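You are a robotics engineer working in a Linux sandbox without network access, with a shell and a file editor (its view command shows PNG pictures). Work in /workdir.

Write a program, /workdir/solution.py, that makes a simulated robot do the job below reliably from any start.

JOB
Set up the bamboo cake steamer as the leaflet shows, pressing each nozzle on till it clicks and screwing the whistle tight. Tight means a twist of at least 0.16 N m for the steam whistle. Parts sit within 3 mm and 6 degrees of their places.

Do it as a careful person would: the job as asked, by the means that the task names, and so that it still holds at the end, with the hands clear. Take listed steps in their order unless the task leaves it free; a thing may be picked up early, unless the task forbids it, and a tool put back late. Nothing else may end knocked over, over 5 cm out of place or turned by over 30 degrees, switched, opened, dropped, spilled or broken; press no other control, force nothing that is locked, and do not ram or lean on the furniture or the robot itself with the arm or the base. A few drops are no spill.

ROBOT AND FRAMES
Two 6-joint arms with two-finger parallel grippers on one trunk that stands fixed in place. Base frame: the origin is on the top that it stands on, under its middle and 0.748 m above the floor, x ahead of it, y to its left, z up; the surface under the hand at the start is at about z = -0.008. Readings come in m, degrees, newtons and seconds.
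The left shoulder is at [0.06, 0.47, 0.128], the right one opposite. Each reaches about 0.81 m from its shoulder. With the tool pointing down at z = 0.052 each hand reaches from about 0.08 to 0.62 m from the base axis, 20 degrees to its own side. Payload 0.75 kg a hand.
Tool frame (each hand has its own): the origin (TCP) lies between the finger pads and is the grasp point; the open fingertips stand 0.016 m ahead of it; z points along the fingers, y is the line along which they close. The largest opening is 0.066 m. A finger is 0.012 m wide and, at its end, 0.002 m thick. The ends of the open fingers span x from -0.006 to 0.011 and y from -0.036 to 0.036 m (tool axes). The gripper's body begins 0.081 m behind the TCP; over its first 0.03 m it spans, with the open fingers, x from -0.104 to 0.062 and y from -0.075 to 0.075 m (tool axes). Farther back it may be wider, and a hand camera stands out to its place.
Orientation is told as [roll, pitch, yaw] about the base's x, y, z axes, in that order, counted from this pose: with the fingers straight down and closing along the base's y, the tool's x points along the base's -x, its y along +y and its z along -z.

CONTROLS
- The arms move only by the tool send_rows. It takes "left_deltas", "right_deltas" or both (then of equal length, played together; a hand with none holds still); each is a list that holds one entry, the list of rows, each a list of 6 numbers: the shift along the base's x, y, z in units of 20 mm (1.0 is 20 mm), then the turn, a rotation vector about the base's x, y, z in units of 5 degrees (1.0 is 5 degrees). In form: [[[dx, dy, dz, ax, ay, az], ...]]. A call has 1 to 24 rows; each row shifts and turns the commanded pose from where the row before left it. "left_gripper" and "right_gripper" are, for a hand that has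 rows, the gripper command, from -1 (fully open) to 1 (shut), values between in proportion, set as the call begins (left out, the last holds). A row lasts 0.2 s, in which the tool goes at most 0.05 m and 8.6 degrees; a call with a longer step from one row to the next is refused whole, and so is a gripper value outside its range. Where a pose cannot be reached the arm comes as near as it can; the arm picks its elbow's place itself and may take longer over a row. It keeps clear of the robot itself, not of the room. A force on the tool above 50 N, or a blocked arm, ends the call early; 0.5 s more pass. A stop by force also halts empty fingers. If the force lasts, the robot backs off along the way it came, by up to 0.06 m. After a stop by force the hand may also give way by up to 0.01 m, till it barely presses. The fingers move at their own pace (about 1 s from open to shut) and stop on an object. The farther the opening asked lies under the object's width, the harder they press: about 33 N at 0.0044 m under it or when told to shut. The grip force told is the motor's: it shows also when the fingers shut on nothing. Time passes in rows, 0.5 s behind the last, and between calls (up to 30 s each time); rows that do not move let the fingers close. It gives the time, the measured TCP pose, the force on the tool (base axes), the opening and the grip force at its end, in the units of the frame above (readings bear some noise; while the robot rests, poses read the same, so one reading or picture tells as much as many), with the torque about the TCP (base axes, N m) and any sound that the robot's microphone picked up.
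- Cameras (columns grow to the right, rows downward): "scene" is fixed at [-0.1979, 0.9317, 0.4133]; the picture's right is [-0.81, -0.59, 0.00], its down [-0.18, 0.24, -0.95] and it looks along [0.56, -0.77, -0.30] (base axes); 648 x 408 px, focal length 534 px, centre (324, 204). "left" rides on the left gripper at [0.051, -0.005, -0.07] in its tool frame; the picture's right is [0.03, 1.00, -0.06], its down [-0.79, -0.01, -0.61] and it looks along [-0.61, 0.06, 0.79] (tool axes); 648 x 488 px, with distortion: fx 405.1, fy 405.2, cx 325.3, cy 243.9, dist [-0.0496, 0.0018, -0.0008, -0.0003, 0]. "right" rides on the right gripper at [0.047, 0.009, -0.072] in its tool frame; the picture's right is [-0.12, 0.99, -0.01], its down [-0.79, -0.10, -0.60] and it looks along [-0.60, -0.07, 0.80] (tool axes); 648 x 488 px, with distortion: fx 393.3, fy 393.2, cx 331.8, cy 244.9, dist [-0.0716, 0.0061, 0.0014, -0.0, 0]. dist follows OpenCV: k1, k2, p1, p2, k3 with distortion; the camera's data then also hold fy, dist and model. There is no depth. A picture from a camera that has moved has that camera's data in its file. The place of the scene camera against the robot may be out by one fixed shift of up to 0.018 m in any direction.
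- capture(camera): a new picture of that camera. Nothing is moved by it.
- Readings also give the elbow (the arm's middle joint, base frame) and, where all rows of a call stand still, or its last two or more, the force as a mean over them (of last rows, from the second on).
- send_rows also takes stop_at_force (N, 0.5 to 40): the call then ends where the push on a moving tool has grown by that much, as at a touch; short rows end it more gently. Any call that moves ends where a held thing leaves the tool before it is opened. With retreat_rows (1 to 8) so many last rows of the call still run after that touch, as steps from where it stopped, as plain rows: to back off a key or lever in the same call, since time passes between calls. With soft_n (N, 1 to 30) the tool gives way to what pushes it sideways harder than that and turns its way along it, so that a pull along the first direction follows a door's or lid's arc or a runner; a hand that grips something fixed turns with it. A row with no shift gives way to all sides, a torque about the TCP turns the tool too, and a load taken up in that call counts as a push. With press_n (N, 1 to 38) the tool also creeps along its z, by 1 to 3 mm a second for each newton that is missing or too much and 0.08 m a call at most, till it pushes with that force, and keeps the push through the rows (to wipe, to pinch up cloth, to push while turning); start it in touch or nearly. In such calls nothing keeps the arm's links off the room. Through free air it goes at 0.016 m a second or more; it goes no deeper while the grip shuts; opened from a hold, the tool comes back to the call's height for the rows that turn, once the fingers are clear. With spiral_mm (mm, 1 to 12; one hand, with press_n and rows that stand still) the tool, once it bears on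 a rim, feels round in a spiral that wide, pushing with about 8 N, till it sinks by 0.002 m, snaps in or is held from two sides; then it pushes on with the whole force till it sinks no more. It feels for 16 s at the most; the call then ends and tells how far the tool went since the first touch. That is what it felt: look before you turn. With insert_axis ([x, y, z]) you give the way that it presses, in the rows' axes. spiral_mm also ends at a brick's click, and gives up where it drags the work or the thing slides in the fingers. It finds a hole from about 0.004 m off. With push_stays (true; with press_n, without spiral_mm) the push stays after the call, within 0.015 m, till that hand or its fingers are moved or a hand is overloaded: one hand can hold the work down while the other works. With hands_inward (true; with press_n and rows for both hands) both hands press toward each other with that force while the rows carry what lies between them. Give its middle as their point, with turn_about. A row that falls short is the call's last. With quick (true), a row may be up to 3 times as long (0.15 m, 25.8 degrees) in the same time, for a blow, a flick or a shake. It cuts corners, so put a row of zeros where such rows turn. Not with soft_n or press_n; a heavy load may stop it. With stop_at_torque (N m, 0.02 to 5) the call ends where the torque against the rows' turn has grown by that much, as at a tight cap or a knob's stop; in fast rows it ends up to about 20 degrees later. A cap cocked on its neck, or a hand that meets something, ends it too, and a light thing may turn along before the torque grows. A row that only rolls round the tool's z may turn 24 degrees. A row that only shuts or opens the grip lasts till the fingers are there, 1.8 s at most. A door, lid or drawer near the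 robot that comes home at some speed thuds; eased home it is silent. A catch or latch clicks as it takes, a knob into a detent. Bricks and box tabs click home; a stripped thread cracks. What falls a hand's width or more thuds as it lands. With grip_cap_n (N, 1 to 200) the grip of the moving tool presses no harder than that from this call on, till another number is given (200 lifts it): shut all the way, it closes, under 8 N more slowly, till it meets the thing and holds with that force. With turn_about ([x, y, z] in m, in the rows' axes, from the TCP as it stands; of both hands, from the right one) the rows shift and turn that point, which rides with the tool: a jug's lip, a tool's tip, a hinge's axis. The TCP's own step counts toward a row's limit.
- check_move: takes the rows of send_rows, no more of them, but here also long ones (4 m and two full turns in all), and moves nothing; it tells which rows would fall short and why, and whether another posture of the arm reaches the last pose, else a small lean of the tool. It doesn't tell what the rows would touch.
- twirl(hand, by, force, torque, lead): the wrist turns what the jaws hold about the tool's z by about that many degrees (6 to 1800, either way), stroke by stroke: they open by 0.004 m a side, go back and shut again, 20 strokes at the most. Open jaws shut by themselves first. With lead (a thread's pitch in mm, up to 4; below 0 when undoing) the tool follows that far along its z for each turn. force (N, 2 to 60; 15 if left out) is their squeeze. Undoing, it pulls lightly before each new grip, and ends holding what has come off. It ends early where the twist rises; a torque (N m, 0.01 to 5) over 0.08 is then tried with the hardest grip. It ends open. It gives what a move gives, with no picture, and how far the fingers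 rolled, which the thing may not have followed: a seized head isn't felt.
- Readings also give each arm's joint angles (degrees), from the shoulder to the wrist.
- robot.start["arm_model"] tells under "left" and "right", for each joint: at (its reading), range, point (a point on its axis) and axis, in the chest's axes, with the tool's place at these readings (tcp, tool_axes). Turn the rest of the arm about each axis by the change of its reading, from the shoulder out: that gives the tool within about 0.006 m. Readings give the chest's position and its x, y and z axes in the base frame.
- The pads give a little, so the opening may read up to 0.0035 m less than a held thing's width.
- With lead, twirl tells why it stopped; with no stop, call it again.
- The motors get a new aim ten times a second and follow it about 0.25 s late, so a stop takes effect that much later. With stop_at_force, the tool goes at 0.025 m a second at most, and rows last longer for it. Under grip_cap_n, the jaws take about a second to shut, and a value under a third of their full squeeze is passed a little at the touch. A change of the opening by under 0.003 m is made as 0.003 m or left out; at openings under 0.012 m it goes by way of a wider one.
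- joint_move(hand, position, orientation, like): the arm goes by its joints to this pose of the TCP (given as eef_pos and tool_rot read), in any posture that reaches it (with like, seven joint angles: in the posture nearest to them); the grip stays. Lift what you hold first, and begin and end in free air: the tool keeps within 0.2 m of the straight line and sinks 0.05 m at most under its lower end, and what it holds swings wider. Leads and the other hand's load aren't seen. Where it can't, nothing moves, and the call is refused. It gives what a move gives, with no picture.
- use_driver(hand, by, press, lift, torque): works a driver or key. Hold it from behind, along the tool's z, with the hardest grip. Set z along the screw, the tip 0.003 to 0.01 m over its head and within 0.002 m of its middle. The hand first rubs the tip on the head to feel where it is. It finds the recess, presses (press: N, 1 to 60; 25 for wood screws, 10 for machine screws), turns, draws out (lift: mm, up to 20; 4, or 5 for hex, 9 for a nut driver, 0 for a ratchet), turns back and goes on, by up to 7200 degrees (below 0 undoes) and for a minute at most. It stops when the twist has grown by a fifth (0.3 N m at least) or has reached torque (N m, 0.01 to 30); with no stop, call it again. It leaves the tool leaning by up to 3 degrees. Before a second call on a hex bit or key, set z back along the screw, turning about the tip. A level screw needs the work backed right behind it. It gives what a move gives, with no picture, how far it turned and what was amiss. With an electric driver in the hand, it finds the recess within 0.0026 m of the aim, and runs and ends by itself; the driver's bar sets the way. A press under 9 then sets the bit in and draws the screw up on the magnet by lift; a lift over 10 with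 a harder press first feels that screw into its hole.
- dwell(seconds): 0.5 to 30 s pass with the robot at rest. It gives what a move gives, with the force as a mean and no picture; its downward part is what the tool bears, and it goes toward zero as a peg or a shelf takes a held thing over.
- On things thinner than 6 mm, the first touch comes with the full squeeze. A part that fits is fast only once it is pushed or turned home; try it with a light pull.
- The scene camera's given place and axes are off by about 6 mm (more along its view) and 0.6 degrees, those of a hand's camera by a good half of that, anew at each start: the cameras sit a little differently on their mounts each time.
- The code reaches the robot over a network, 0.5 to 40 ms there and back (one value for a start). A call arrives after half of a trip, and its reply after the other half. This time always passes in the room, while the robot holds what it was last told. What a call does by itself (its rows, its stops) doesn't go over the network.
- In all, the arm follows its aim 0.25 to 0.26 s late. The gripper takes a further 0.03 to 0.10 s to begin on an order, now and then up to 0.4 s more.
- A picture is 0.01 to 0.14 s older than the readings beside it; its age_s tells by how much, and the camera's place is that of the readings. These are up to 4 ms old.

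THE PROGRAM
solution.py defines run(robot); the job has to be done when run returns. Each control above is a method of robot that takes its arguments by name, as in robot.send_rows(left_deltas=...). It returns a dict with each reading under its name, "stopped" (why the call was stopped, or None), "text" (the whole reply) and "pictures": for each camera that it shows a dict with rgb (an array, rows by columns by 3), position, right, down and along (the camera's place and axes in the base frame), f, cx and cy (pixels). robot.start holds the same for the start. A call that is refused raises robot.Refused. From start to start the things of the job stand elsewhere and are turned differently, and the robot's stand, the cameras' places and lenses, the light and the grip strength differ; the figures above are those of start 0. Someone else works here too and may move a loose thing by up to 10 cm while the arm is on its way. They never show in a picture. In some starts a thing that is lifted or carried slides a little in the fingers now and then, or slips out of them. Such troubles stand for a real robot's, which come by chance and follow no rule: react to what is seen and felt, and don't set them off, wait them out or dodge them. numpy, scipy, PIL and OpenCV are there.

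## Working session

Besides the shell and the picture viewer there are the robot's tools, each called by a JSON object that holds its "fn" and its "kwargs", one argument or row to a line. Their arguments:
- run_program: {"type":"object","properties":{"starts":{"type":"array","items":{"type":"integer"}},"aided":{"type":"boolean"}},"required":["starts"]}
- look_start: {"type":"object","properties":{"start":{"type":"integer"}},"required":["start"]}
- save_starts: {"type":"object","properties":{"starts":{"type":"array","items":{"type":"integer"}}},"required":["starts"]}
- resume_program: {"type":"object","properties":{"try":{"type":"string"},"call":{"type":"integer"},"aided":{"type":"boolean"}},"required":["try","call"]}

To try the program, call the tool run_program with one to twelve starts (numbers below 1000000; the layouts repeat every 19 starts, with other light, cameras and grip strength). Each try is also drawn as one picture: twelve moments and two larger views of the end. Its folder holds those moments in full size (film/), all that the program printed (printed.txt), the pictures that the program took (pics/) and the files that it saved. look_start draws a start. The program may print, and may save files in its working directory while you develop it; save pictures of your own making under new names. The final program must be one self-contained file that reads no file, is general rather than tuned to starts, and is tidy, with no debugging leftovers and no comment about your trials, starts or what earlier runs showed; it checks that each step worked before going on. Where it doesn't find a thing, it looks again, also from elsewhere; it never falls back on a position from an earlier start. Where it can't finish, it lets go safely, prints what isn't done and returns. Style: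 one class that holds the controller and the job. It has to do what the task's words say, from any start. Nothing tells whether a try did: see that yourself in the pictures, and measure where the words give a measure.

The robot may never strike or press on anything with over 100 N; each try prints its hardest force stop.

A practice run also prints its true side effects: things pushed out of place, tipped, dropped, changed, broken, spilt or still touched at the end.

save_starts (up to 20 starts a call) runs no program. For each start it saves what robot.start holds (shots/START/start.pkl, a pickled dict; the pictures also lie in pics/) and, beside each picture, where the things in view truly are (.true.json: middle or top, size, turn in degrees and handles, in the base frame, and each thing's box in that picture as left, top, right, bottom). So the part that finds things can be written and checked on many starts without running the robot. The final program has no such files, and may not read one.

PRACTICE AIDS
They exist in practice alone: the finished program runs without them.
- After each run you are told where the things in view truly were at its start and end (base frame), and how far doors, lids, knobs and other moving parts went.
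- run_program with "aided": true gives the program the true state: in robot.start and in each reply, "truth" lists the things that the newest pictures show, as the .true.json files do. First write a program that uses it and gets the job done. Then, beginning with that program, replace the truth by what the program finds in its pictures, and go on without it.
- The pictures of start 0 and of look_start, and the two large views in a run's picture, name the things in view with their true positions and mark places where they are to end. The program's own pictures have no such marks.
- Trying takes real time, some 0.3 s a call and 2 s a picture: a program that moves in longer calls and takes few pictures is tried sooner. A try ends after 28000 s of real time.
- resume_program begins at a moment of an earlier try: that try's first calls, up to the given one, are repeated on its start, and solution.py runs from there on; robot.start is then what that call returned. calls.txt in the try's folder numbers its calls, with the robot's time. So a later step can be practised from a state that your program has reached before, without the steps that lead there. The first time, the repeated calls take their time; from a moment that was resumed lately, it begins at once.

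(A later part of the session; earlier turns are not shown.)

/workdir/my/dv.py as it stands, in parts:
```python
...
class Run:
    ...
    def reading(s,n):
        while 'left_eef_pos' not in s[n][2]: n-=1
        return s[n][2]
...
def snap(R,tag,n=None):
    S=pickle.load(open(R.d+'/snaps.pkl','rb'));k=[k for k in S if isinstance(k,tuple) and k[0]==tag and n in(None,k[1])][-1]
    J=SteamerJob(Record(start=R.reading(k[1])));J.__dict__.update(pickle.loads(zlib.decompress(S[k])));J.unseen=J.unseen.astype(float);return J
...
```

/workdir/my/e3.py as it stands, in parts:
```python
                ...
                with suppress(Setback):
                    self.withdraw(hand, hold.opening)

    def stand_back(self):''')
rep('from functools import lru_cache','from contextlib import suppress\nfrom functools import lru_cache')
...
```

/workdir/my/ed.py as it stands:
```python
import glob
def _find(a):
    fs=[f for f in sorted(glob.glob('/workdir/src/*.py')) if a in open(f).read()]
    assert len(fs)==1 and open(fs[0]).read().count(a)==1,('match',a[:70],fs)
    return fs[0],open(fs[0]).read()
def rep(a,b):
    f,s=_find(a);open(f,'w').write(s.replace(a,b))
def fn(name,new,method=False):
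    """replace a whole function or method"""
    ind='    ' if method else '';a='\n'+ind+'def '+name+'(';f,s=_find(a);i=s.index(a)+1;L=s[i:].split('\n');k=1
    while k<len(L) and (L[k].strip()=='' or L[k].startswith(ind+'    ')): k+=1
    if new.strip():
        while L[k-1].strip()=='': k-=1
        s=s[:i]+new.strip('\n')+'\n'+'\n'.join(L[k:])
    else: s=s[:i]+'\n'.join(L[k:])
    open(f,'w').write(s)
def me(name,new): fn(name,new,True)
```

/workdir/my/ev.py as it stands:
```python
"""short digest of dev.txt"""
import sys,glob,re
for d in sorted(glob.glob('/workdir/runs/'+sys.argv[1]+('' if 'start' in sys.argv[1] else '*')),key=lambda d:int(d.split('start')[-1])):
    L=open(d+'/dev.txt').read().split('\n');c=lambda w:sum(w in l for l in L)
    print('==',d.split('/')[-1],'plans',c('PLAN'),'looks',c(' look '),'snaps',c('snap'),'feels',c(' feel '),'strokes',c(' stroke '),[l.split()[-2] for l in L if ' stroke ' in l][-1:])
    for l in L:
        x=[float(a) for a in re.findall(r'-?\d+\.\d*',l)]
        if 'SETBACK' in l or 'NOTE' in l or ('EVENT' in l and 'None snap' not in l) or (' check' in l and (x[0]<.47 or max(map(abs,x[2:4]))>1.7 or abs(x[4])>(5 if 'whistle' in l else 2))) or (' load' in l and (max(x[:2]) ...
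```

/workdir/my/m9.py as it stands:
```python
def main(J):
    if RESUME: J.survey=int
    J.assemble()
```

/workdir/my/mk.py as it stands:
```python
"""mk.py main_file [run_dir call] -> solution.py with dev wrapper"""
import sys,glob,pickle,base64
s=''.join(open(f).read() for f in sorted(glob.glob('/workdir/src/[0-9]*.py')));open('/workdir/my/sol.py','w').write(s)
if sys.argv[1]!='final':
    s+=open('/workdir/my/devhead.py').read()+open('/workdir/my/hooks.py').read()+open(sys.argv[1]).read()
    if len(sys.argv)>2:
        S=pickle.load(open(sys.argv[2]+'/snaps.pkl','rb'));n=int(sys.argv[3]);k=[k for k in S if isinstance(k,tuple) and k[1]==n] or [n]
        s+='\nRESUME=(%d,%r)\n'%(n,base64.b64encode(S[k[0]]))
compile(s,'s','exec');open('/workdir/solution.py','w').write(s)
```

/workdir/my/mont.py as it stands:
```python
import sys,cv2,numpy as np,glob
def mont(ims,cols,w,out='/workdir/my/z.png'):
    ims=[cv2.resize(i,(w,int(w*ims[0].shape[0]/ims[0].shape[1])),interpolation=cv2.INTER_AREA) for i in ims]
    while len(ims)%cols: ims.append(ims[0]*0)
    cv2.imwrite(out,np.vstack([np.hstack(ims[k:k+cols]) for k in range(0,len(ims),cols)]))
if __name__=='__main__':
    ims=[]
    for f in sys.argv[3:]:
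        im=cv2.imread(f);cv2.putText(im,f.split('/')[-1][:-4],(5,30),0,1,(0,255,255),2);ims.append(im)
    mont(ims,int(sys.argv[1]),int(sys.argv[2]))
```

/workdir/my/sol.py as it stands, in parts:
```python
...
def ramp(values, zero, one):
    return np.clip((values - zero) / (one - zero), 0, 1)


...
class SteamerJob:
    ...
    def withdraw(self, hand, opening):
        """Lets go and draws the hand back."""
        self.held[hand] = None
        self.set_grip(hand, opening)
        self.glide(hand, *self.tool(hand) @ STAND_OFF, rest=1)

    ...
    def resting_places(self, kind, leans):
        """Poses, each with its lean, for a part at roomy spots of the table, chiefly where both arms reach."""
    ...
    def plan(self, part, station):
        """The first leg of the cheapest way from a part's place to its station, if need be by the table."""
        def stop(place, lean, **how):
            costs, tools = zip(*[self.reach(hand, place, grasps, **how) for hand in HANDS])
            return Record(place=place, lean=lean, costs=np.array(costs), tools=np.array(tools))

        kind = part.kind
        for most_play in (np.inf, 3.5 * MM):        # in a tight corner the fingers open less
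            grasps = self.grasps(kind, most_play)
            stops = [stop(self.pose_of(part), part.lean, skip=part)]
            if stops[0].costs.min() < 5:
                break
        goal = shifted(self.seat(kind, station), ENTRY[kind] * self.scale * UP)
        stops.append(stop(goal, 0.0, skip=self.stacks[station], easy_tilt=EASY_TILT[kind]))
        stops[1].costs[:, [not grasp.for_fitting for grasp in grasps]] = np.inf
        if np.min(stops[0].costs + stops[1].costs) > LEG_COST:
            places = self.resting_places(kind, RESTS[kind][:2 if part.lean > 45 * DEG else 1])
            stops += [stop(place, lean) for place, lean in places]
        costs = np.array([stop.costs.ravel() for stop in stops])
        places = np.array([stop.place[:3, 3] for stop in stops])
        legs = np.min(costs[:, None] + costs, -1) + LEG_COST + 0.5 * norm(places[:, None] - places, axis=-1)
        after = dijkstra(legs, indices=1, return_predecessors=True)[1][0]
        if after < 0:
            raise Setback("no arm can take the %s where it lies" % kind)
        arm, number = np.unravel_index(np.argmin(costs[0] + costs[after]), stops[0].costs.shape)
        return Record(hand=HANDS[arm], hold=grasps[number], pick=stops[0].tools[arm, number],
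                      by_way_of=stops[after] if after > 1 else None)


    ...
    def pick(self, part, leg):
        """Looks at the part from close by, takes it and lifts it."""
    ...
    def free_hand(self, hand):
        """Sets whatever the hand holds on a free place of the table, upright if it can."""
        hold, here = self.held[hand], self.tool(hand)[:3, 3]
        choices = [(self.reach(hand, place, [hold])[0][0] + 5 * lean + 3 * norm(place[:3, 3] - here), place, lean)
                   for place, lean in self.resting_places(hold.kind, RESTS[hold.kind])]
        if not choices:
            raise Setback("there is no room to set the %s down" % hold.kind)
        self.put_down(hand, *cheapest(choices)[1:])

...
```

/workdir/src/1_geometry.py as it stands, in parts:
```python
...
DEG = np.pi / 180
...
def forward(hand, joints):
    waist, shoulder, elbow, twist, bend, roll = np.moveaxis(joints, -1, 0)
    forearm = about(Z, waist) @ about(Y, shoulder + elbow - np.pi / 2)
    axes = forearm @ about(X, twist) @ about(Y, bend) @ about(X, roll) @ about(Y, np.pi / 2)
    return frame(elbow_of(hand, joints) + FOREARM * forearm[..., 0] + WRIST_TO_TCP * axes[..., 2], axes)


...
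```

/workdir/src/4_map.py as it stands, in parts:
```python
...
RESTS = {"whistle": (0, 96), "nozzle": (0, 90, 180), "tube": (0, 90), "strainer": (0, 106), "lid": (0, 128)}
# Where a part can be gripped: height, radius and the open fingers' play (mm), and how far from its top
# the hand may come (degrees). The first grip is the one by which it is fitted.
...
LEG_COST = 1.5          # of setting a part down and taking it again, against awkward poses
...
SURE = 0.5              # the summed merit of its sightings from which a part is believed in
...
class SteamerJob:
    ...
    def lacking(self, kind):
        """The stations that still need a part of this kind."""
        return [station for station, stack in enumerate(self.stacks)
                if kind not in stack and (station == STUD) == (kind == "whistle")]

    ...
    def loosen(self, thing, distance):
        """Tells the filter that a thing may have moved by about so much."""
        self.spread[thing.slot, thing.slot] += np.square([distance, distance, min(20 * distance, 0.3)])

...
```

{"fn": "run_program", "kwargs": {
  "starts": [105,106,107,108],
  "aided": true
}}

```text
start 105: the program ran to its end; ended at 1099 s after 681 calls; force stops 0; side effects: none; picture: runs/026_start105/film.png
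truly, at the start (base frame, m): cake boiler middle [0.37, 0.128, 0.045], turned -87.0 degrees; bamboo tube middle [0.434, 0.413, 0.033], turned -164.0 degrees; tube strainer middle [0.386, -0.096, 0.02], turned -79.0 degrees; tube lid middle [0.255, 0.535, 0.012], turned 145.0 degrees; tube strainer middle [0.244, -0.155, 0.02], turned -165.0 degrees; tube lid middle [0.364, 0.365, 0.012], turned -9.0 degrees; tube strainer middle [0.573, -0.131, 0.02], turned 120.0 degrees; tube lid middle [0.433, -0.228, 0.012], turned -68.0 degrees; bamboo tube middle [0.182, 0.31, 0.033], turned 21.0 degrees; tube strainer middle [0.461, 0.209, 0.02], turned -21.0 degrees; tube lid middle [0.531, -0.321, 0.012], turned 27.0 degrees; steam nozzle middle [0.446, -0.086, 0.01], turned -92.0 degrees; steam nozzle middle [0.348, -0.354, 0.01], turned 71.0 degrees; steam nozzle middle [0.285, 0.337, 0.01], turned 124.0 degrees; steam whistle middle [0.495, 0.475, 0.01], turned 37.0 degrees; leaflet middle [0.604, 0.16, 0.14], turned -84.0 degrees
truly, at the end (base frame, m): cake boiler middle [0.37, 0.128, 0.045], turned -87.0 degrees; bamboo tube middle [0.367, 0.188, 0.122], turned -177.0 degrees; tube lid middle [0.363, 0.256, 0.164], turned 88.0 degrees; bamboo tube middle [0.373, 0.051, 0.122], turned 111.0 degrees; tube lid middle [0.367, 0.189, 0.164], turned -112.0 degrees; bamboo tube middle [0.364, 0.255, 0.122], turned -87.0 degrees; tube lid middle [0.37, 0.118, 0.164], turned -5.0 degrees; bamboo tube middle [0.37, 0.119, 0.122], turned 25.0 degrees; tube lid middle [0.374, 0.051, 0.164], turned 90.0 degrees; steam nozzle middle [0.367, 0.187, 0.086], turned -76.0 degrees; steam nozzle middle [0.37, 0.119, 0.086], turned 41.0 degrees; steam nozzle middle [0.373, 0.051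, 0.086], turned 128.0 degrees; steam nozzle middle [0.364, 0.255, 0.086], turned 117.0 degrees; steam whistle middle [0.376, -0.013, 0.111], turned 52.0 degrees
the whistle is tightened to 0.54 N m
trying again: the nozzle slipped out of the fingers
trying again: the tube slipped out of the fingers
trying again: the strainer slipped out of the fingers
trying again: the strainer isn't where it was
trying again: the lid slipped out of the fingers
the steamer is set up
calls 681 cpu 147

start 106: the program ran to its end; ended at 1055 s after 651 calls; force stops 0; side effects: none; picture: runs/026_start106/film.png
truly, at the start (base frame, m): cake boiler middle [0.331, 0.066, 0.035], turned -112.0 degrees; bamboo tube middle [0.111, 0.157, 0.025], turned -3.0 degrees; tube strainer middle [0.19, -0.148, 0.013], turned -155.0 degrees; tube lid middle [0.26, 0.173, 0.006], turned 137.0 degrees; bamboo tube middle [0.427, -0.004, 0.025], turned 2.0 degrees; tube strainer middle [0.437, -0.277, 0.013], turned 145.0 degrees; tube lid middle [0.329, 0.521, 0.006], turned 104.0 degrees; bamboo tube middle [0.574, 0.328, 0.025], turned 64.0 degrees; tube strainer middle [0.26, -0.144, 0.013], turned -104.0 degrees; bamboo tube middle [0.485, 0.43, 0.025], turned -154.0 degrees; tube strainer middle [0.365, 0.319, 0.013], turned 62.0 degrees; tube lid middle [0.358, -0.124, 0.006], turned -97.0 degrees; steam nozzle middle [0.167, 0.054, 0.003], turned -168.0 degrees; steam nozzle middle [0.469, 0.328, 0.003], turned 132.0 degrees; steam nozzle middle [0.204, -0.264, 0.003], turned -147.0 degrees; steam nozzle middle [0.277, 0.362, 0.003], turned 2.0 degrees
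truly, at the end (base frame, m): cake boiler middle [0.331, 0.066, 0.035], turned -112.0 degrees; bamboo tube middle [0.327, 0.059, 0.106], turned 24.0 degrees; tube lid middle [0.26, 0.173, 0.006], turned 137.0 degrees; bamboo tube middle [0.304, 0.002, 0.106], turned -129.0 degrees; tube lid middle [0.329, 0.521, 0.006], turned 104.0 degrees; bamboo tube middle [0.351, 0.117, 0.106], turned 25.0 degrees; bamboo tube middle [0.375, 0.174, 0.106], turned 139.0 degrees; tube lid middle [0.304, 0.002, 0.145], turned 106.0 degrees; steam nozzle middle [0.328, 0.059, 0.074], turned -155.0 degrees; steam nozzle middle [0.351, 0.117, 0.074], turned 105.0 degrees; steam nozzle middle [0.304, 0.001, 0.074], turned 178.0 degrees; steam nozzle middle [0.374, 0.175, 0.074], turned -16.0 degrees; steam whistle middle [0.283, -0.053, 0.097], turned -26.0 degrees
the whistle is tightened to 0.54 N m
trying again: the nozzle isn't where it was
trying again: the nozzle slipped out of the fingers
trying again: the tube slipped out of the fingers
trying again: the strainer slipped out of the fingers
trying again: the lid slipped out of the fingers
trying again: no arm can take the lid where it lies
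trying again: no arm can take the lid where it lies
trying again: no arm can take the lid where it lies
trying again: no arm can take the lid where it lies
trying again: no arm can take the lid where it lies
trying again: no arm can take the lid where it lies
trying again: no arm can take the lid where it lies
trying again: no arm can take the lid where it lies
trying again: no arm can take the lid where it lies
trying again: no arm can take the lid where it lies
trying again: no arm can take the lid where it lies
giving up, as no arm can take the lid where it lies. Not done: fitting 3 x lid
calls 651 cpu 247

start 107: the program ran to its end; ended at 997 s after 611 calls; force stops 0; side effects: none; picture: runs/026_start107/film.png
truly, at the start (base frame, m): cake boiler middle [0.342, -0.024, 0.043], turned -100.0 degrees; bamboo tube middle [0.365, -0.329, 0.031], turned 153.0 degrees; tube strainer middle [0.186, -0.359, 0.018], turned 160.0 degrees; tube lid middle [0.549, -0.34, 0.01], turned -57.0 degrees; bamboo tube middle [0.194, 0.012, 0.031], turned 105.0 degrees; tube strainer middle [0.19, 0.286, 0.018], turned -122.0 degrees; tube lid middle [0.038, -0.312, 0.01], turned -10.0 degrees; bamboo tube middle [0.287, -0.25, 0.031], turned -103.0 degrees; tube strainer middle [0.461, 0.064, 0.018], turned -44.0 degrees; tube lid middle [0.419, 0.507, 0.01], turned -101.0 degrees; bamboo tube middle [0.471, 0.22, 0.031], turned 2.0 degrees; tube strainer middle [0.145, 0.083, 0.018], turned -93.0 degrees; tube lid middle [0.409, -0.229, 0.01], turned 86.0 degrees; steam nozzle middle [0.352, 0.367, 0.007], turned 98.0 degrees; steam nozzle middle [0.134, -0.104, 0.007], turned -114.0 degrees; steam nozzle middle [0.578, 0.311, 0.007], turned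 91.0 degrees
truly, at the end (base frame, m): cake boiler middle [0.342, -0.024, 0.043], turned -100.0 degrees; bamboo tube middle [0.328, -0.102, 0.123], turned -56.0 degrees; tube lid middle [0.328, -0.102, 0.166], turned 67.0 degrees; bamboo tube middle [0.353, 0.036, 0.123], turned 122.0 degrees; tube strainer middle [0.364, 0.104, 0.122], turned -119.0 degrees; tube lid middle [0.032, -0.35, 0.009], turned 14.0 degrees; bamboo tube middle [0.341, -0.033, 0.123], turned -90.0 degrees; tube strainer middle [0.34, -0.033, 0.122], turned -82.0 degrees; bamboo tube middle [0.365, 0.105, 0.123], turned -18.0 degrees; tube strainer middle [0.354, 0.036, 0.122], turned -71.0 degrees; tube lid middle [0.409, -0.229, 0.01], turned 86.0 degrees; steam nozzle middle [0.365, 0.105, 0.086], turned 62.0 degrees; steam nozzle middle [0.34, -0.033, 0.086], turned -134.0 degrees; steam nozzle middle [0.352, 0.036, 0.086], turned 50.0 degrees; steam nozzle middle [0.328, -0.102, 0.086], turned -134.0 degrees; steam whistle middle [0.317, -0.166, 0.112], turned 176.0 degrees
the whistle is tightened to 0.67 N m
trying again: the nozzle slipped out of the fingers
trying again: the tube slipped out of the fingers
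trying again: the tube doesn't go home
trying again: the strainer slipped out of the fingers
trying again: the lid slipped out of the fingers
trying again: no arm can take the lid where it lies
trying again: no arm can take the lid where it lies
trying again: no arm can take the lid where it lies
trying again: no arm can take the lid where it lies
trying again: no arm can take the lid where it lies
trying again: no arm can take the lid where it lies
trying again: no arm can take the lid where it lies
trying again: no arm can take the lid where it lies
trying again: no arm can take the lid where it lies
trying again: no arm can take the lid where it lies
giving up, as no arm can take the lid where it lies. Not done: fitting 3 x lid
calls 611 cpu 259

start 108: the program ran to its end; ended at 917 s after 570 calls; force stops 0; side effects: none; picture: runs/026_start108/film.png
truly, at the start (base frame, m): cake boiler middle [0.389, -0.004, 0.047], turned -89.0 degrees; bamboo tube middle [0.381, 0.224, 0.035], turned -136.0 degrees; tube strainer middle [0.554, -0.42, 0.022], turned 23.0 degrees; tube lid middle [0.485, 0.174, 0.015], turned 94.0 degrees; bamboo tube middle [0.537, -0.323, 0.035], turned -123.0 degrees; tube strainer middle [0.207, 0.047, 0.022], turned 119.0 degrees; bamboo tube middle [0.21, 0.389, 0.035], turned 56.0 degrees; tube strainer middle [0.299, -0.161, 0.022], turned 155.0 degrees; tube lid middle [0.436, -0.271, 0.015], turned -159.0 degrees; bamboo tube middle [0.373, -0.525, 0.035], turned -75.0 degrees; tube strainer middle [0.371, 0.385, 0.022], turned 147.0 degrees; tube lid middle [0.303, 0.253, 0.015], turned -176.0 degrees; steam nozzle middle [0.502, -0.247, 0.012], turned 4.0 degrees; steam nozzle middle [0.642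, 0.353, 0.012], turned -68.0 degrees; steam nozzle middle [0.508, -0.116, 0.012], turned 64.0 degrees; steam nozzle middle [0.354, -0.273, 0.012], turned -73.0 degrees
truly, at the end (base frame, m): cake boiler middle [0.389, -0.005, 0.047], turned -89.0 degrees; bamboo tube middle [0.388, 0.054, 0.124], turned -150.0 degrees; tube lid middle [0.485, 0.174, 0.015], turned 94.0 degrees; bamboo tube middle [0.389, -0.014, 0.124], turned -89.0 degrees; tube strainer middle [0.388, 0.055, 0.123], turned 142.0 degrees; bamboo tube middle [0.387, 0.122, 0.124], turned 52.0 degrees; tube lid middle [0.329, -0.359, 0.014], turned -5.0 degrees; bamboo tube middle [0.391, -0.081, 0.124], turned -49.0 degrees; tube strainer middle [0.387, 0.121, 0.123], turned 116.0 degrees; tube lid middle [0.303, 0.253, 0.015], turned -176.0 degrees; steam nozzle middle [0.39, -0.082, 0.089], turned 16.0 degrees; steam nozzle middle [0.388, 0.123, 0.089], turned -103.0 degrees; steam nozzle middle [0.389, 0.055, 0.089], turned 1.0 degrees; steam nozzle middle [0.389, -0.014, 0.089], turned 90.0 degrees; steam whistle middle [0.391, -0.145, 0.114], turned -154.0 degrees
the whistle is tightened to 0.47 N m
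trying again: the nozzle slipped out of the fingers
trying again: the nozzle isn't where it was
trying again: the tube slipped out of the fingers
trying again: the strainer slipped out of the fingers
trying again: the lid slipped out of the fingers
trying again: no arm can take the lid where it lies
trying again: no arm can take the lid where it lies
trying again: no arm can take the lid where it lies
trying again: no arm can take the lid where it lies
trying again: no arm can take the lid where it lies
trying again: no arm can take the lid where it lies
trying again: no arm can take the lid where it lies
trying again: no arm can take the lid where it lies
trying again: no arm can take the lid where it lies
trying again: no arm can take the lid where it lies
giving up, as no arm can take the lid where it lies. Not done: fitting 4 x lid
calls 570 cpu 223
```

```bash
cd /workdir; python my/mk.py final; python my/ev.py 026 | grep -v "no arm can" | head -50; cat > my/t1.py <<'E'
from dv import *
for name in sys.argv[1:]:
    R=Run(name);spans={}
    print('==',name)
    for i,l in enumerate(R.log):
        for t in l[2].get('truth',[]) or []:
            if 'centre' not in t: continue
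            n,c,yaw,tilt=t['name'],t['centre'],t.get('yaw'),t.get('tilt')
            if tilt and tilt>8 and c[2]<0.03 and 'whistle' not in n:
                spans.setdefault((n,tuple(np.round(np.array(c[:2])*50).astype(int).tolist()),tilt),[]).append((i+R.n0,c,yaw))
    for k,v in spans.items():
        if len(v)>3: print(k[0],k[2],v[0][0],v[-1])
    J=snap(R,'end');print([(p.kind,(J.state[p.slot]*[1000,1000,1/DEG]).round().tolist(),round(p.lean/DEG),round(p.credit,1)) for p in J.loose])
E
python my/t1.py 026_start105 026_start106 026_start107 026_start108 | head -50
```

```text
== 026_start105 plans 27 looks 86 snaps 4 feels 0 strokes 5 ['240']
[198] SETBACK the nozzle slipped out of the fingers
[331] SETBACK the tube slipped out of the fingers
[438] SETBACK the strainer slipped out of the fingers
[462] check strainer NOTE m0.38 q0.36 [-0.1 -0.1 0. -0.3 0.5 0. ]
[516] SETBACK the strainer isn't where it was
[568] EVENT None thud
[571] SETBACK the lid slipped out of the fingers
== 026_start106 plans 23 looks 77 snaps 4 feels 0 strokes 6 ['240']
[210] SETBACK the nozzle isn't where it was
[224] SETBACK the nozzle slipped out of the fingers
[343] EVENT None thud
[346] SETBACK the tube slipped out of the fingers
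[472] SETBACK the strainer slipped out of the fingers
[602] SETBACK the lid slipped out of the fingers
== 026_start107 plans 22 looks 75 snaps 4 feels 1 strokes 5 ['240']
[198] SETBACK the nozzle slipped out of the fingers
[316] EVENT None thud
[319] SETBACK the tube slipped out of the fingers
[355] SETBACK the tube doesn't go home
[410] check tube ok m0.79 q0.80 [-0.2 -0.1 2.1 0.1 0.1 0. ]
[467] SETBACK the strainer slipped out of the fingers
[530] check strainer ok m0.83 q0.83 [ 1.8 -0.3 0.4 -0.6 0. -0. ]
[606] SETBACK the lid slipped out of the fingers
== 026_start108 plans 21 looks 63 snaps 4 feels 1 strokes 5 ['240']
[201] SETBACK the nozzle slipped out of the fingers
[318] SETBACK the nozzle isn't where it was
[360] SETBACK the tube slipped out of the fingers
[465] SETBACK the strainer slipped out of the fingers
[563] SETBACK the lid slipped out of the fingers
== 026_start105
bamboo tube 90 329 (404, [0.105, 0.029, 0.019], 13.0)
[]
== 026_start106
bamboo tube 90 344 (424, [0.464, 0.074, 0.011], -12.0)
tube lid 128 599 (651, [0.181, -0.475, 0.005], 131.0)
[('lid', [331.0, 522.0, -0.0], 0, 2.0), ('lid', [259.0, 173.0, -2.0], 0, 2.0), ('lid', [173.0, -473.0, -247.0], 128, np.float64(0.5))]
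== 026_start107
bamboo tube 90 317 (329, [0.357, -0.351, 0.016], 86.0)
tube lid 128 604 (611, [0.032, -0.35, 0.009], 14.0)
[('lid', [409.0, 511.0, 0.0], 0, 2.0), ('lid', [407.0, -226.0, 1.0], 0, 2.0), ('lid', [31.0, -350.0, -34.0], 128, np.float64(0.9))]
== 026_start108
bamboo tube 90 358 (369, [0.405, -0.524, 0.02], -93.0)
tube lid 128 560 (569, [0.323, -0.34, 0.014], 60.0)
[('lid', [301.0, 254.0, 0.0], 0, 2.0), ('lid', [483.0, 176.0, -0.0], 0, 2.0), ('lid', [476.0, 256.0, -0.0], 0, 2.0), ('lid', [323.0, -339.0, 31.0], 128, np.float64(0.9))]
```

```bash
cd /workdir/my; cat > e4.py <<'E'
from ed import *
rep('''# Where a part can be gripped''','''WAYS_DOWN = {**RESTS, "lid": (0, 50, 128)}      # let go with a smaller lean, a lid rights itself
# Where a part can be gripped''')
rep('RESTS[kind][:2 if part.lean > 45 * DEG else 1])','WAYS_DOWN[kind] if part.lean > 45 * DEG else (0,))')
rep('self.resting_places(hold.kind, RESTS[hold.kind])','self.resting_places(hold.kind, WAYS_DOWN[hold.kind])')
rep('''        self.withdraw(hand, hold.opening)
        self.loose.append(''','''        self.withdraw(hand, hold.opening)
        lean = min((rest * DEG for rest in RESTS[hold.kind]), key=lambda rest: abs(rest - lean))
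        self.loose.append(''')
rep('''        if after < 0:
''','''        if after < 0:
            part.credit = SURE      # so that it is looked at again
            self.loosen(part, 0.01)
''')
E
python e4.py; cd ..; python my/mk.py final; cat > my/t7.py <<'E'
from dv import *
import time
for name in sys.argv[1:]:
    R=Run(name);J=snap(R,'end');J.setbacks=1
    p=[p for p in J.loose if p.lean>1][0];t=time.time()
    try:
        r=J.plan(p,J.lacking('lid')[0]);print(r.hand,np.arccos(-r.pick[2,2])/DEG,r.hold.width,r.by_way_of.place[:3,3]*1000,r.by_way_of.lean/DEG,time.time()-t)
    except Setback as e: print(e)
    print([k for k in pickle.load(open(R.d+'/snaps.pkl','rb')) if isinstance(k,tuple)][-5:])
E
python my/t7.py 026_start106 026_start107 026_start108; tail -32 runs/026_start108/dev.txt | head -22; sed -n '/\[319\]/,/\[375\]/p' runs/026_start107/dev.txt; python my/dv.py o 026_start108 2 640 $(grep look runs/026_start108/dev.txt | tail -2 | sed 's/\[\([0-9]*\)\].*/\1/')
```

```text
right 33.968612664422515 0.04014729988500997 [ 120.  -115.     3.8] 128.0 12.80574631690979
[('supply', 602), ('fit', 625), ('supply', 639), ('supply', 650), ('end', 651)]
right 26.902692217026008 0.04496526269867571 [ 105.  -130.     8.4] 128.0 13.955062866210938
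[('fit', 581), ('supply', 594), ('supply', 606), ('supply', 610), ('end', 611)]
right 37.99999999999999 0.04379919921773629 [165.   20.   20.5] 50.0 16.818044424057007
[('fit', 537), ('supply', 550), ('supply', 565), ('supply', 569), ('end', 570)]
[510]  check strainer ok m0.76 q0.80 [ 0.6  0.5  0.8 -0.1  0.   0. ]
[510] PLAN strainer [368 386   0] 0 st 0 l tilt 5
[513]   look l - str [0, 0, 0, 0, 0]
[521]  load m0.61 0.55 [-0.2 -0.1 -0.1  0.  -0.1 -0. ] w 9.7/10.8 tilt 5
[521]   look l [ 0.2 -0.3  0.2] lid [0, 0, 0, -1, 0]
[527]  lower 1.4 F [2.6, -3.2, 0.9]
[530]   look l [0.1 0.3 0. ] lid lid [0, 0, 0, 0, 0]
[530]  check strainer ok m0.83 q0.83 [-0.  -1.2  1.3 -1.1 -1.  -0. ]
[530] PLAN strainer [205  47   1] 0 st 1 l tilt 10
[532]   look l [-0.1 -0.1 -0.1] str [0, 0, 0, 0, 0]
[540]  load m0.61 0.49 [-0.1 -0.3 -0.1  0.1  0.  -0. ] w 9.7/10.8 tilt 10
[540]   look l [ 0.1 -0.2  0. ]  [0, 0, 0, -1, 0]
[547]  lower 3.4 F [4.4, -5.0, 2.1]
[550]   look l [0. 0. 0.]  [0, 0, 0, 0, 0]
[550]  check strainer ok m0.82 q0.82 [ 0.   0.4  0.7 -1.1 -0.7 -0. ]
[550] PLAN lid [ 436 -269   -1] 0 st 3 r tilt 5
[553]   look r - lid [0, 0, 0, 0, 0]
[561] INJECT lid
[563] SETBACK the lid slipped out of the fingers
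[567]   look r - lid [0, 0, 0, 0, -1]
[569]   look r - lid [0, 0, 0, 0, 0]
[569] SETBACK no arm can take the lid where it lies
[319] SETBACK the tube slipped out of the fingers
[321]   look r - tub lid lid tub [0, 0, 0, 0, 0]
[321] PLAN tube [ 356 -348   -3] 90 st 3 r tilt 35
[323]   look r - tub [0, 0, 0, 0, 0]
[334]  load m0.68 0.68 [-0.   0.2  0.2 -0.1 -0.3  0.1] w 40.7/42.9 tilt 54
[334]   look r -  [0, 0, -1, 0, 0]
[336]  load m0.70 0.70 [ 0.   0.  -0.1 -0.   0.2  0. ] w 40.7/42.9 tilt 16
[336]   look r [-0.2 -0.1 -0.1] tub str [0, 0, -1, 0, 0]
[338]  load m0.66 0.66 [-0.   0.   0.1 -0.  -0.2  0. ] w 40.7/42.9 tilt 30
[338]   look r [-0.3 -0.1  0. ] str str [0, 0, -1, 0, 0]
[341]  load m0.69 0.70 [ 0.  -0.   0.  -0.  -0.1  0. ] w 40.7/42.9 tilt 54
[341]   look r -  [0, 0, -1, 0, 0]
[343]  load m0.70 0.71 [-0.1 -0.  -0.1 -0.   0.2  0. ] w 40.7/42.9 tilt 15
[343]   look r [0.1 0.3 0. ] lid str lid [0, 0, -1, 0, 0]
[345]  load m0.70 0.70 [ 0.1  0.  -0.  -0.   0.3  0. ] w 40.7/42.9 tilt 30
[345]   look r [ 0. -0.  0.] str str [0, 0, -1, 0, 0]
[348]  load m0.68 0.68 [ 0.1  0.   0.1 -0.  -0.1  0. ] w 40.7/42.9 tilt 55
[348]   look r -  [0, 0, -1, 0, 0]
[351]  load m0.71 0.71 [-0.  -0.  -0.1 -0.   0.2  0. ] w 40.7/42.9 tilt 30
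[351]   look r [-0.   0.2 -0. ] lid [0, 0, -1, 0, 0]
[355]   look l [ 0.  -0.1 -0. ] tub tub str str [0, 0, -1, 0, 0]
[355] SETBACK the tube doesn't go home
[358]  load m0.71 0.71 [-0.  -0.   0.1 -0.  -0.4  0. ] w 40.7/42.9 tilt 55
[358]   look r -  [0, 0, -1, 0, 0]
[362]  lower 0.4 F [-0.1, -0.2, 4.0]
[365]   look r [ 0.1  0.1 -0.1] tub [0, 0, 0, 0, 0]
[365] PLAN tube [ 360 -352    0] 0 st 3 r tilt 0
[368]   look r - tub lid [0, 0, 0, 0, 0]
[376]  load m0.79 0.79 [ 0.  -0.1 -0.1  0.  -0.   0. ] w 41.8/42.9 tilt 0
[376]   look r [ 0.  -0.2  0. ] lid [0, 0, -1, 0, 0]
[383]  lower 1.1 F [-1.1, -1.0, 3.8]
[386]   look r [0.1 0.  0.1] lid str [0, 0, 0, 0, 0]
[386]  check tube ok m0.75 q0.71 [ 0.1 -0.   1.5  0.   0.1 -0. ]
[386] PLAN tube [ 284 -247   -1] 0 st 2 r tilt 5
[388]   look r [ 0.1 -0.1 -0. ] tub lid [0, 0, 0, 0, 0]
[396]  load m0.73 0.73 [ 0.1 -0.2 -0.1  0.   0.1 -0. ] w 41.8/42.9 tilt 5
[396]   look r [-0.1 -0.1  0. ]  [0, 0, -1, 0, 0]
[407]  lower 0.7 F [-2.2, -1.6, 6.7]
[410]   look r [0.3 1.  0.1] tub str [0, 0, 0, 0, 0]
[410]  check tube ok m0.79 q0.80 [-0.2 -0.1  2.1  0.1  0.1  0. ]
[410] PLAN tube [463 224   0] 0 st 0 l tilt 0
[413]   look l - tub [0, 0, 0, 0, 0]
[421]  load m0.77 0.77 [ 0.2  0.1  0.1 -0.   0.1 -0. ] w 41.8/42.9 tilt 0
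[421]   look l [-0.  -0.1  0. ]  [0, 0, -1, 0, 0]
[430]  lower 0.8 F [-1.2, 1.3, -1.3]
[433]   look l [-0.1  0.1  0. ]  [0, 0, 0, 0, 0]
[433]  check tube ok m0.75 q0.75 [-0.1  0.   0.7  0.1  0.1  0. ]
[433] PLAN tube [188  13  -1] 0 st 1 l tilt 5
[435]   look l [-0.1  0.4 -0.2] tub [0, 0, 0, 0, 0]
[443]  load m0.77 0.77 [-0.   0.   0.1 -0.  -0.2  0. ] w 41.8/42.9 tilt 4
[443]   look l [ 0.1 -0.2  0. ]  [0, 0, -1, 0, 0]
[451]  lower 0.2 F [-3.2, 3.9, -1.4]
[454]   look l [-0.1 -0.2  0.1]  [0, 0, 0, 0, 0]
[454]  check tube ok m0.84 q0.83 [-0.3 -0.   0.7  0.   0.1 -0. ]
[454] PLAN strainer [ 184 -356    0] 0 st 3 r tilt 0
[457]   look r - str [0, 0, 0, 0, 0]
[465] INJECT strainer
[467] SETBACK the strainer slipped out of the fingers
[469]   look r - str [0, 0, 0, 0, 0]
[469] PLAN strainer [ 208 -353    0] 0 st 3 r tilt 0
[471]   look r - str [0, 0, 0, 0, 0]
[479]  load m0.70 0.72 [ 0.4 -0.1  0.   0.1  0.2  0. ] w 9.9/11.1 tilt 0
[479]   look r [ 0.1 -0.  -0. ]  [0, 0, 0, -1, 0]
[485]  lower 2.1 F [2.8, 2.6, 1.7]
[488]   look r [ 0.  -0.1 -0. ]  [0, 0, 0, 0, 0]
[488]  check strainer ok m0.84 q0.85 [ 1.3  0.6  0.4 -0.  -0.2 -0. ]
[488] PLAN strainer [182 287   0] 0 st 0 l tilt 5
[491]   look l - str [0, 0, 0, 0, 0]
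[499]  load m0.60 0.60 [ 0.4  0.1  0.1 -0.   0.2  0. ] w 9.9/11.1 tilt 5
[499]   look l [ 0.1 -0.1  0. ]  [0, 0, 0, -1, 0]
[505]  lower 1.3 F [5.2, -4.8, 0.7]
[508]   look l [-0.  -0.1 -0. ]  [0, 0, 0, 0, 0]
[508]  check strainer ok m0.83 q0.83 [-0.5 -1.1  0.1 -0.9 -0.6  0. ]
[508] PLAN strainer [140  83   0] 0 st 1 l tilt 10
[510]   look l - str [0, 0, 0, 0, 0]
[518]  load m0.66 0.66 [ 0.   0.1  0.  -0.  -0.   0. ] w 9.9/11.1 tilt 10
[518]   look l [ 0.  -0.1  0.1]  [0, 0, 0, -1, 0]
[527]  lower -2.5 F [4.1, -5.3, 0.3]
[530]   look l [ 0.  -0.2 -0.3]  [0, 0, 0, 0, 0]
[530]  check strainer ok m0.83 q0.83 [ 1.8 -0.3  0.4 -0.6  0.  -0. ]
[530] PLAN strainer [455  68   0] 0 st 2 l tilt 0 via [225  50] 0
[532]   look l [-0.1  0.   0. ] str [0, 0, 0, 0, 0]
[543]  load m0.79 0.79 [ 0.1  0.1  0.1 -0.  -0.1 -0. ] w 9.9/11.1 tilt 0
[543]   look l -  [0, 0, 0, -1, 0]
[548]  lower 0.2 F [-0.5, 0.1, 7.7]
[551]   look l - str [0, 0, 0, 0, 0]
[551] PLAN strainer [226  47   0] 0 st 2 r tilt 10
[554]   look r [-0.  -0.5  0.1] str [0, 0, 0, 0, 0]
[563]  load m0.63 0.62 [-0.1 -0.  -0.   0.   0.1  0. ] w 9.9/11.1 tilt 9
[563]   look r [ 0.2  0.3 -0. ]  [0, 0, 0, -1, 0]
[570]  lower 1.3 F [3.7, 5.8, 0.2]
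[573]   look r [0.1 0.1 0.1]  [0, 0, 0, 0, 0]
[573]  check strainer ok m0.84 q0.86 [-0.6 -0.4 -0.1  0.4 -0.5 -0. ]
[573] PLAN lid [ 547 -334    0] 0 st 3 r tilt 0
[576]   look r - lid [0, 0, 0, 0, 0]
[585]  load m0.68 0.68 [ 0.  -0.2 -0.   0.  -0.1  0. ] w 15.0/16.2 tilt 1
[585]   look r [ 0.  0. -0.]  [0, 0, 0, 0, -1]
[591]  lower 1.0 F [3.5, 2.4, 8.0]
[594]   look r [0.1 0.4 0. ]  [0, 0, 0, 0, 0]
[594]  check lid ok m0.69 q0.69 [-0.1 -0.4  1.3  0.2 -0.2  0. ]
[594] PLAN lid [  36 -312   -1] 0 st 2 r tilt 15
[596]   look r - lid [0, 0, 0, 0, 0]
[604] INJECT lid
[606] SETBACK the lid slipped out of the fingers
[608]   look r - lid [0, 0, 0, 0, -1]
[610]   look r - lid [0, 0, 0, 0, 0]
[610] SETBACK no arm can take the lid where it lies
[610] SETBACK no arm can take the lid where it lies
[610] SETBACK no arm can take the lid where it lies
[610] SETBACK no arm can take the lid where it lies
[610] SETBACK no arm can take the lid where it lies
[610] SETBACK no arm can take the lid where it lies
[610] SETBACK no arm can take the lid where it lies
[610] SETBACK no arm can take the lid where it lies
[610] SETBACK no arm can take the lid where it lies
[610] SETBACK no arm can take the lid where it lies
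[610] SETBACK no arm can take the lid where it lies
```

View /workdir/my/z.png

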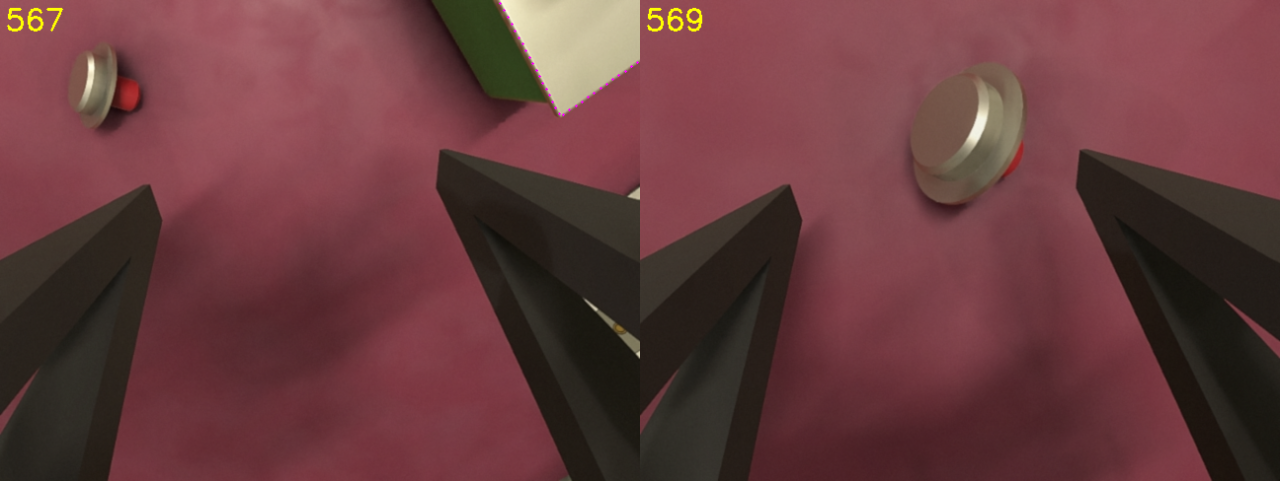

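```bash
cd /workdir/my; cat > e5.py <<'E'
from ed import *
rep('''        if np.min(stops[0].costs + stops[1].costs) > LEG_COST:''','''        stops[1].costs += 4 * ramp(-stops[1].tools[..., 2, 2], 0.75, 0.65)      # so flat, the camera misses the boiler
        if np.min(stops[0].costs + stops[1].costs) > LEG_COST:''')
E
python e5.py; cd ..; python my/mk.py my/m9.py runs/026_start108 569
```

```text
(no output)
```

{"fn": "resume_program", "kwargs": {
  "try": "026_start108",
  "call": 569,
  "aided": true
}}

```text
start 108: the program ran to its end; ended at 1085 s after 120 calls; force stops 1, the hardest at 71 N; side effects: none; picture: runs/027_start108/film.png
truly, at the start (base frame, m): cake boiler middle [0.389, -0.004, 0.047], turned -89.0 degrees; bamboo tube middle [0.381, 0.224, 0.035], turned -136.0 degrees; tube strainer middle [0.554, -0.42, 0.022], turned 23.0 degrees; tube lid middle [0.485, 0.174, 0.015], turned 94.0 degrees; bamboo tube middle [0.537, -0.323, 0.035], turned -123.0 degrees; tube strainer middle [0.207, 0.047, 0.022], turned 119.0 degrees; bamboo tube middle [0.21, 0.389, 0.035], turned 56.0 degrees; tube strainer middle [0.299, -0.161, 0.022], turned 155.0 degrees; tube lid middle [0.436, -0.271, 0.015], turned -159.0 degrees; bamboo tube middle [0.373, -0.525, 0.035], turned -75.0 degrees; tube strainer middle [0.371, 0.385, 0.022], turned 147.0 degrees; tube lid middle [0.303, 0.253, 0.015], turned -176.0 degrees; steam nozzle middle [0.502, -0.247, 0.012], turned 4.0 degrees; steam nozzle middle [0.642, 0.353, 0.012], turned -68.0 degrees; steam nozzle middle [0.508, -0.116, 0.012], turned 64.0 degrees; steam nozzle middle [0.354, -0.273, 0.012], turned -73.0 degrees
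truly, at the end (base frame, m): cake boiler middle [0.389, -0.005, 0.047], turned -89.0 degrees; bamboo tube middle [0.388, 0.054, 0.124], turned -150.0 degrees; tube lid middle [0.389, -0.014, 0.167], turned -180.0 degrees; bamboo tube middle [0.389, -0.014, 0.124], turned -89.0 degrees; tube lid middle [0.388, 0.122, 0.167], turned 87.0 degrees; bamboo tube middle [0.387, 0.122, 0.124], turned 52.0 degrees; tube lid middle [0.39, -0.082, 0.167], turned -118.0 degrees; bamboo tube middle [0.39, -0.082, 0.124], turned -49.0 degrees; tube lid middle [0.388, 0.054, 0.167], turned 175.0 degrees; steam nozzle middle [0.39, -0.082, 0.089], turned 16.0 degrees; steam nozzle middle [0.388, 0.123, 0.089], turned -103.0 degrees; steam nozzle middle [0.389, 0.055, 0.089], turned 1.0 degrees; steam nozzle middle [0.389, -0.014, 0.089], turned 90.0 degrees; steam whistle middle [0.391, -0.145, 0.114], turned -154.0 degrees
trying again: the lid isn't where it was
trying again: the right arm was stopped: stopped in row 5 (right hand): the force on the tool passed its limit at 71 N (the readings are from after the stop); the commanded pose is now the measured one
the steamer is set up
calls 689 cpu 40
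```

```bash
cd /workdir; head -32 runs/027_start108/dev.txt | cut -c1-150; python my/dv.py t 027_start108 570 602; python my/t1.py 027_start108
```

```text
[569] PLAN lid [ 323 -338   31] 128 st 3 r tilt 38 via [ 180 -219] 50
[571]   look r -  [0, 0, 0, 0, -1]
[571] SETBACK the lid isn't where it was
[572]  EVENT stopped in row 5 (right hand): the force on the tool passed its limit at 71 N (the readings are from after the stop); the commanded pose 
[574] SETBACK the right arm was stopped: stopped in row 5 (right hand): the force on the tool passed its limit at 71 N (the readings are from after th
[576]   look r - lid [0, 0, 0, 0, -1]
[578]   look r - lid [0, 0, 0, 0, 0]
[578] PLAN lid [ 299 -337    3] 128 st 3 r tilt 43 via [ 180 -219] 50
[580]   look r - lid [0, 0, 0, 0, 0]
[588]  load m0.40 0.39 [ 1.  -0.2  0.2 -0.   1.   0. ] w 42.5/43.8 tilt 35
[588]   look r -  [0, 0, 0, 0, -1]
[592]  lower -0.9 F [-0.9, -0.4, 4.2]
[595]   look r - lid [0, 0, 0, 0, 0]
[595] PLAN lid [ 194 -227    0] 0 st 3 r tilt 5
[597]   look r - lid [0, 0, 0, 0, 0]
[605]  load m0.73 0.73 [-0.1 -0.1 -0.   0.  -0.2 -0. ] w 14.6/15.8 tilt 5
[605]   look r [-0.2 -0.  -0. ]  [0, 0, 0, 0, -1]
[612]  lower 0.3 F [0.6, -0.5, 7.8]
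[615]   look r [0.  0.1 0.1]  [0, 0, 0, 0, 0]
[615]  check lid ok m0.75 q0.73 [-0.2 -0.2  0.4  0.1 -0.3 -0. ]
[615] PLAN lid [476 255   0] 0 st 0 l tilt 0
[618]   look l - lid [0, 0, 0, 0, 0]
[626]  load m0.66 0.67 [ 0.2 -0.1  0.1  0.   0.1 -0. ] w 14.6/15.8 tilt 0
[626]   look l [ 0.1  0.1 -0. ] lid [0, 0, 0, 0, -1]
[632]  lower 0.8 F [1.1, -1.3, 5.5]
[635]   look l [ 0.1 -0.1 -0. ] lid [0, 0, 0, 0, 0]
[635]  check lid ok m0.60 q0.60 [ 0.  -0.5  0.7 -0.4  0.1  0. ]
[635] PLAN lid [301 253   0] 0 st 1 l tilt 10
[637]   look l [-0.1  0.2  0.1] lid [0, 0, 0, 0, 0]
[645]  load m0.66 0.66 [ 0.1 -0.2 -0.1  0.  -0.3 -0. ] w 14.8/15.8 tilt 10
[645]   look l [-0.1 -0.  -0. ]  [0, 0, 0, 0, -1]
[652]  lower 0.1 F [1.9, -1.1, 3.9]
570 pick/travel r [ 328.3 -335.    14.9] y31 F [-2 -2  0] T 0.01 w59.8 0  
571 capture
572 look_at/travel r [ 329.4 -334.6    6.8] y32 F [-3 -1  0] T 0.04 w65.7 0  {'stopped': 'stopped in row 5 (right hand): the force on the tool passed its limit at 71 N (the readings are from after the stop); the commanded pose is now the measured one', 'stopped in row 5 (right hand)': 'the force on the tool passed its limit at 71 N (the readings are from after the stop); the commanded pose is now the measured one'}
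573 travel/regain_aims l [301.9 512.9 250.6] y10 F [0 0 1] T -0.03 w15.7 0  
574 travel/regain_aims r [ 329.2 -334.7    7.1] y32 F [-2 -2  0] T 0.01 w65.7 0  
575 look_at/travel r [ 303.6 -339.3  203. ] y0 F [2 2 0] T 0.02 w65.7 0  
576 capture
577 look_at/travel r [ 312.4 -358.7  114.2] y-60 F [0 0 2] T 0.07 w65.7 0  
578 capture
579 pick/travel r [ 329.  -336.2   79.4] y4 F [-3 -2  0] T -0.01 w59.8 0  
580 capture
581 supply/pick r [ 316.2 -337.5   38.4] y4 F [1 0 1] T 0.04 w59.8 0  
582 supply/pick r [ 301.2 -337.9   22.6] y4 F [2 1 1] T 0.02 w59.8 0  
583 pick/settle r [ 294.8 -338.2   15.4] y4 F [3 1 0] T 0.02 w59.8 0  
584 pick/set_grip r [ 294.6 -338.2   15.2] y4 F [ 2  0 -1] T -0.01 w42.5 33  
585 supply/pick r [ 293.7 -338.6   50.4] y4 F [ 0  0 -2] T 0.04 w42.5 32  
586 bring/travel r [ 182.2 -221.7   54.7] y-225 F [ 4  2 -2] T 0.04 w42.5 33  
587 put_down/bring r [ 182.9 -221.6   37.5] y-225 F [1 0 1] T 0.06 w42.5 33  
588 capture
589 supply/put_down r [ 181.9 -220.9   22.9] y-225 F [0 1 1] T 0.03 w42.5 33  
590 put_down/lower r [ 182.5 -221.7   16.9] y-225 F [1 1 1] T 0.11 w42.5 33  
591 put_down/lower r [ 182.1 -221.4   15.4] y-225 F [-1 -2  7] T 0.0 w42.5 32  
592 lower/bear r [ 182.2 -221.4   15.4] y-225 F [-1  0  4] T -0.02 w42.5 32  
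593 withdraw/set_grip r [ 182.  -221.4   15.4] y-225 F [-1 -1  1] T -0.06 w59.4 0  
594 put_down/withdraw r [ 220.4 -261.7   59.7] y-225 F [-1  0 -3] T -0.05 w59.4 0  
595 capture
596 pick/travel r [ 196.5 -251.9   87.5] y-265 F [ 0  0 -2] T -0.04 w50.4 0  
597 capture
598 supply/pick r [ 196.  -230.8   50.8] y-265 F [0 1 1] T 0.03 w31.3 0  
599 supply/pick r [ 194.9 -227.9   28.7] y-264 F [0 1 2] T -0.03 w31.3 0  
600 pick/settle r [ 195.1 -227.3   20.5] y-265 F [-1  1  2] T 0.01 w31.3 0  
601 pick/set_grip r [ 195.1 -227.4   20.1] y-265 F [0 0 4] T -0.01 w14.6 33  
602 supply/pick r [ 194.6 -227.8   58.4] y-265 F [-1 -1 -3] T -0.01 w14.6 33  
== 027_start108
tube lid 128 570 (583, [0.3, -0.339, 0.014], 62.0)
tube lid 50 589 (592, [0.181, -0.22, 0.021], -103.0)
[]
```

```bash
cd /workdir; tail -4 runs/026_start108/calls.txt | cut -c1-200; sed -n '567,573p' runs/027_start108/calls.txt | cut -c1-200; cat > my/t8.py <<'E'
from dv import *
A=Run('026_start108');B=Run('027_start108')
for n in (568,569,570): r=A.reading(n);print('A',n,A[n][0],r['right_eef_pos'],r['right_tool_rot'],r['time_s'],forward('right',A[n][3]['aim']['right'])[:3,3]*1000)
for n in (569,570,571,572):
    r=B.reading(n);print('B',n,B[n][0],r['right_eef_pos'],r['right_tool_rot'],r['time_s'],B[n][3] and forward('right',B[n][3]['aim']['right'])[:3,3]*1000)
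    if B[n][0]=='send_rows': print(np.array(B[n][1]['right_deltas'][0]).round(2).tolist(),[l for l in r['text'].split('\n') if not l.startswith(('left_','right_','chest','time_s','truth'))])
E
python my/t8.py
```

```text
567 880.8 s capture
568 883.1 s send_rows
569 883.2 s capture
570 916.7 s send_rows
567 880.8 s capture
568 883.1 s send_rows
569 883.2 s capture
570 900.7 s send_rows
571 900.7 s capture
572 902.6 s send_rows
573 903.4 s joint_move
A 568 send_rows [0.3359, -0.3652, 0.0584] [-1.8, 30.1, -32.1] 883.1 [ 414.3 -269.5  251.3]
A 569 capture [0.3359, -0.3652, 0.0584] [-1.8, 30.1, -32.1] 883.1 [ 351.  -356.3  129.7]
A 570 send_rows [0.2892, -0.5229, 0.1915] [-1.9, 11.8, -12.4] 916.7 [ 351.  -356.3  129.7]
B 569 start [0.3357, -0.3653, 0.0583] [-1.8, 30.1, -32.1] 883.2 None
B 570 send_rows [0.3373, -0.3323, 0.0218] [-3.7, 39.6, 28.0] 900.7 [ 351.  -356.3  129.7]
[[-0.06, -0.06, -0.71, 0.03, 0.08, 0.03], [-0.07, -0.06, -0.54, 0.02, 0.06, 0.02], [-0.08, -0.06, -0.52, 0.02, 0.06, 0.02], [-0.1, -0.06, -0.52, 0.02, 0.06, 0.02], [-0.12, -0.07, -0.51, 0.01, 0.06, 0.02], [0.01, 0.17, 0.35, 0.0, 0.05, 1.29], [0.02, 0.16, 0.37, -0.01, 0.07, 1.29], [0.03, 0.16, 0.4, -0.02, 0.1, 1.28], [0.03, 0.17, 0.43, -0.04, 0.13, 1.28], [0.03, 0.18, 0.46, -0.06, 0.16, 1.27], [0.12, 0.26, -0.27, -0.09, 0.2, 1.46], [0.12, 0.28, -0.26, -0.1, 0.24, 1.45], [0.12, 0.31, -0.26, -0.11, 0.28, 1.44], [0.12, 0.34, -0.25, -0.13, 0.32, 1.43], [0.0, 0.0, 0.0, 0.0, 0.0, 0.0]] ["right joints allow a turn about the tool's z of: [170.0, -170.0]"]
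B 571 capture [0.3373, -0.3323, 0.0218] [-3.7, 39.6, 28.0] 900.7 [ 354.5 -321.7   92.7]
B 572 send_rows [0.3382, -0.3319, 0.014] [-3.5, 38.2, 28.6] 902.6 [ 354.5 -321.7   92.7]
[[-0.06, -0.05, -0.5, -0.01, 0.01, -0.01], [-0.08, -0.05, -0.49, -0.01, 0.01, -0.01], [-0.09, -0.06, -0.49, -0.01, 0.01, -0.01], [-0.1, -0.07, -0.49, -0.01, 0.01, -0.01], [-0.11, -0.07, -0.48, -0.01, 0.01, -0.01], [0.12, -0.02, 0.55, 0.06, -0.22, -0.6], [0.11, -0.03, 0.55, 0.06, -0.21, -0.59], [0.1, -0.04, 0.55, 0.06, -0.2, -0.58], [0.08, -0.04, 0.55, 0.06, -0.19, -0.57], [0.07, -0.05, 0.55, 0.07, -0.18, -0.56], [0.06, -0.06, 0.56, 0.07, -0.17, -0.56], [0.05, -0.08, 0.68, 0.09, -0.2, -0.67], [0.03, -0.14, 0.96, 0.13, -0.26, -0.92], [-0.03, -0.22, 1.34, 0.2, -0.32, -1.24], [0.0, 0.0, 0.0, 0.0, 0.0, 0.0]] ["right joints allow a turn about the tool's z of: [170.0, -170.0]", 'stops so far: 1, the hardest at 71 N', 'stopped in row 5 (right hand): the force on the tool passed its limit at 71 N (the readings are from after the stop); the commanded pose is now the measured one']
```

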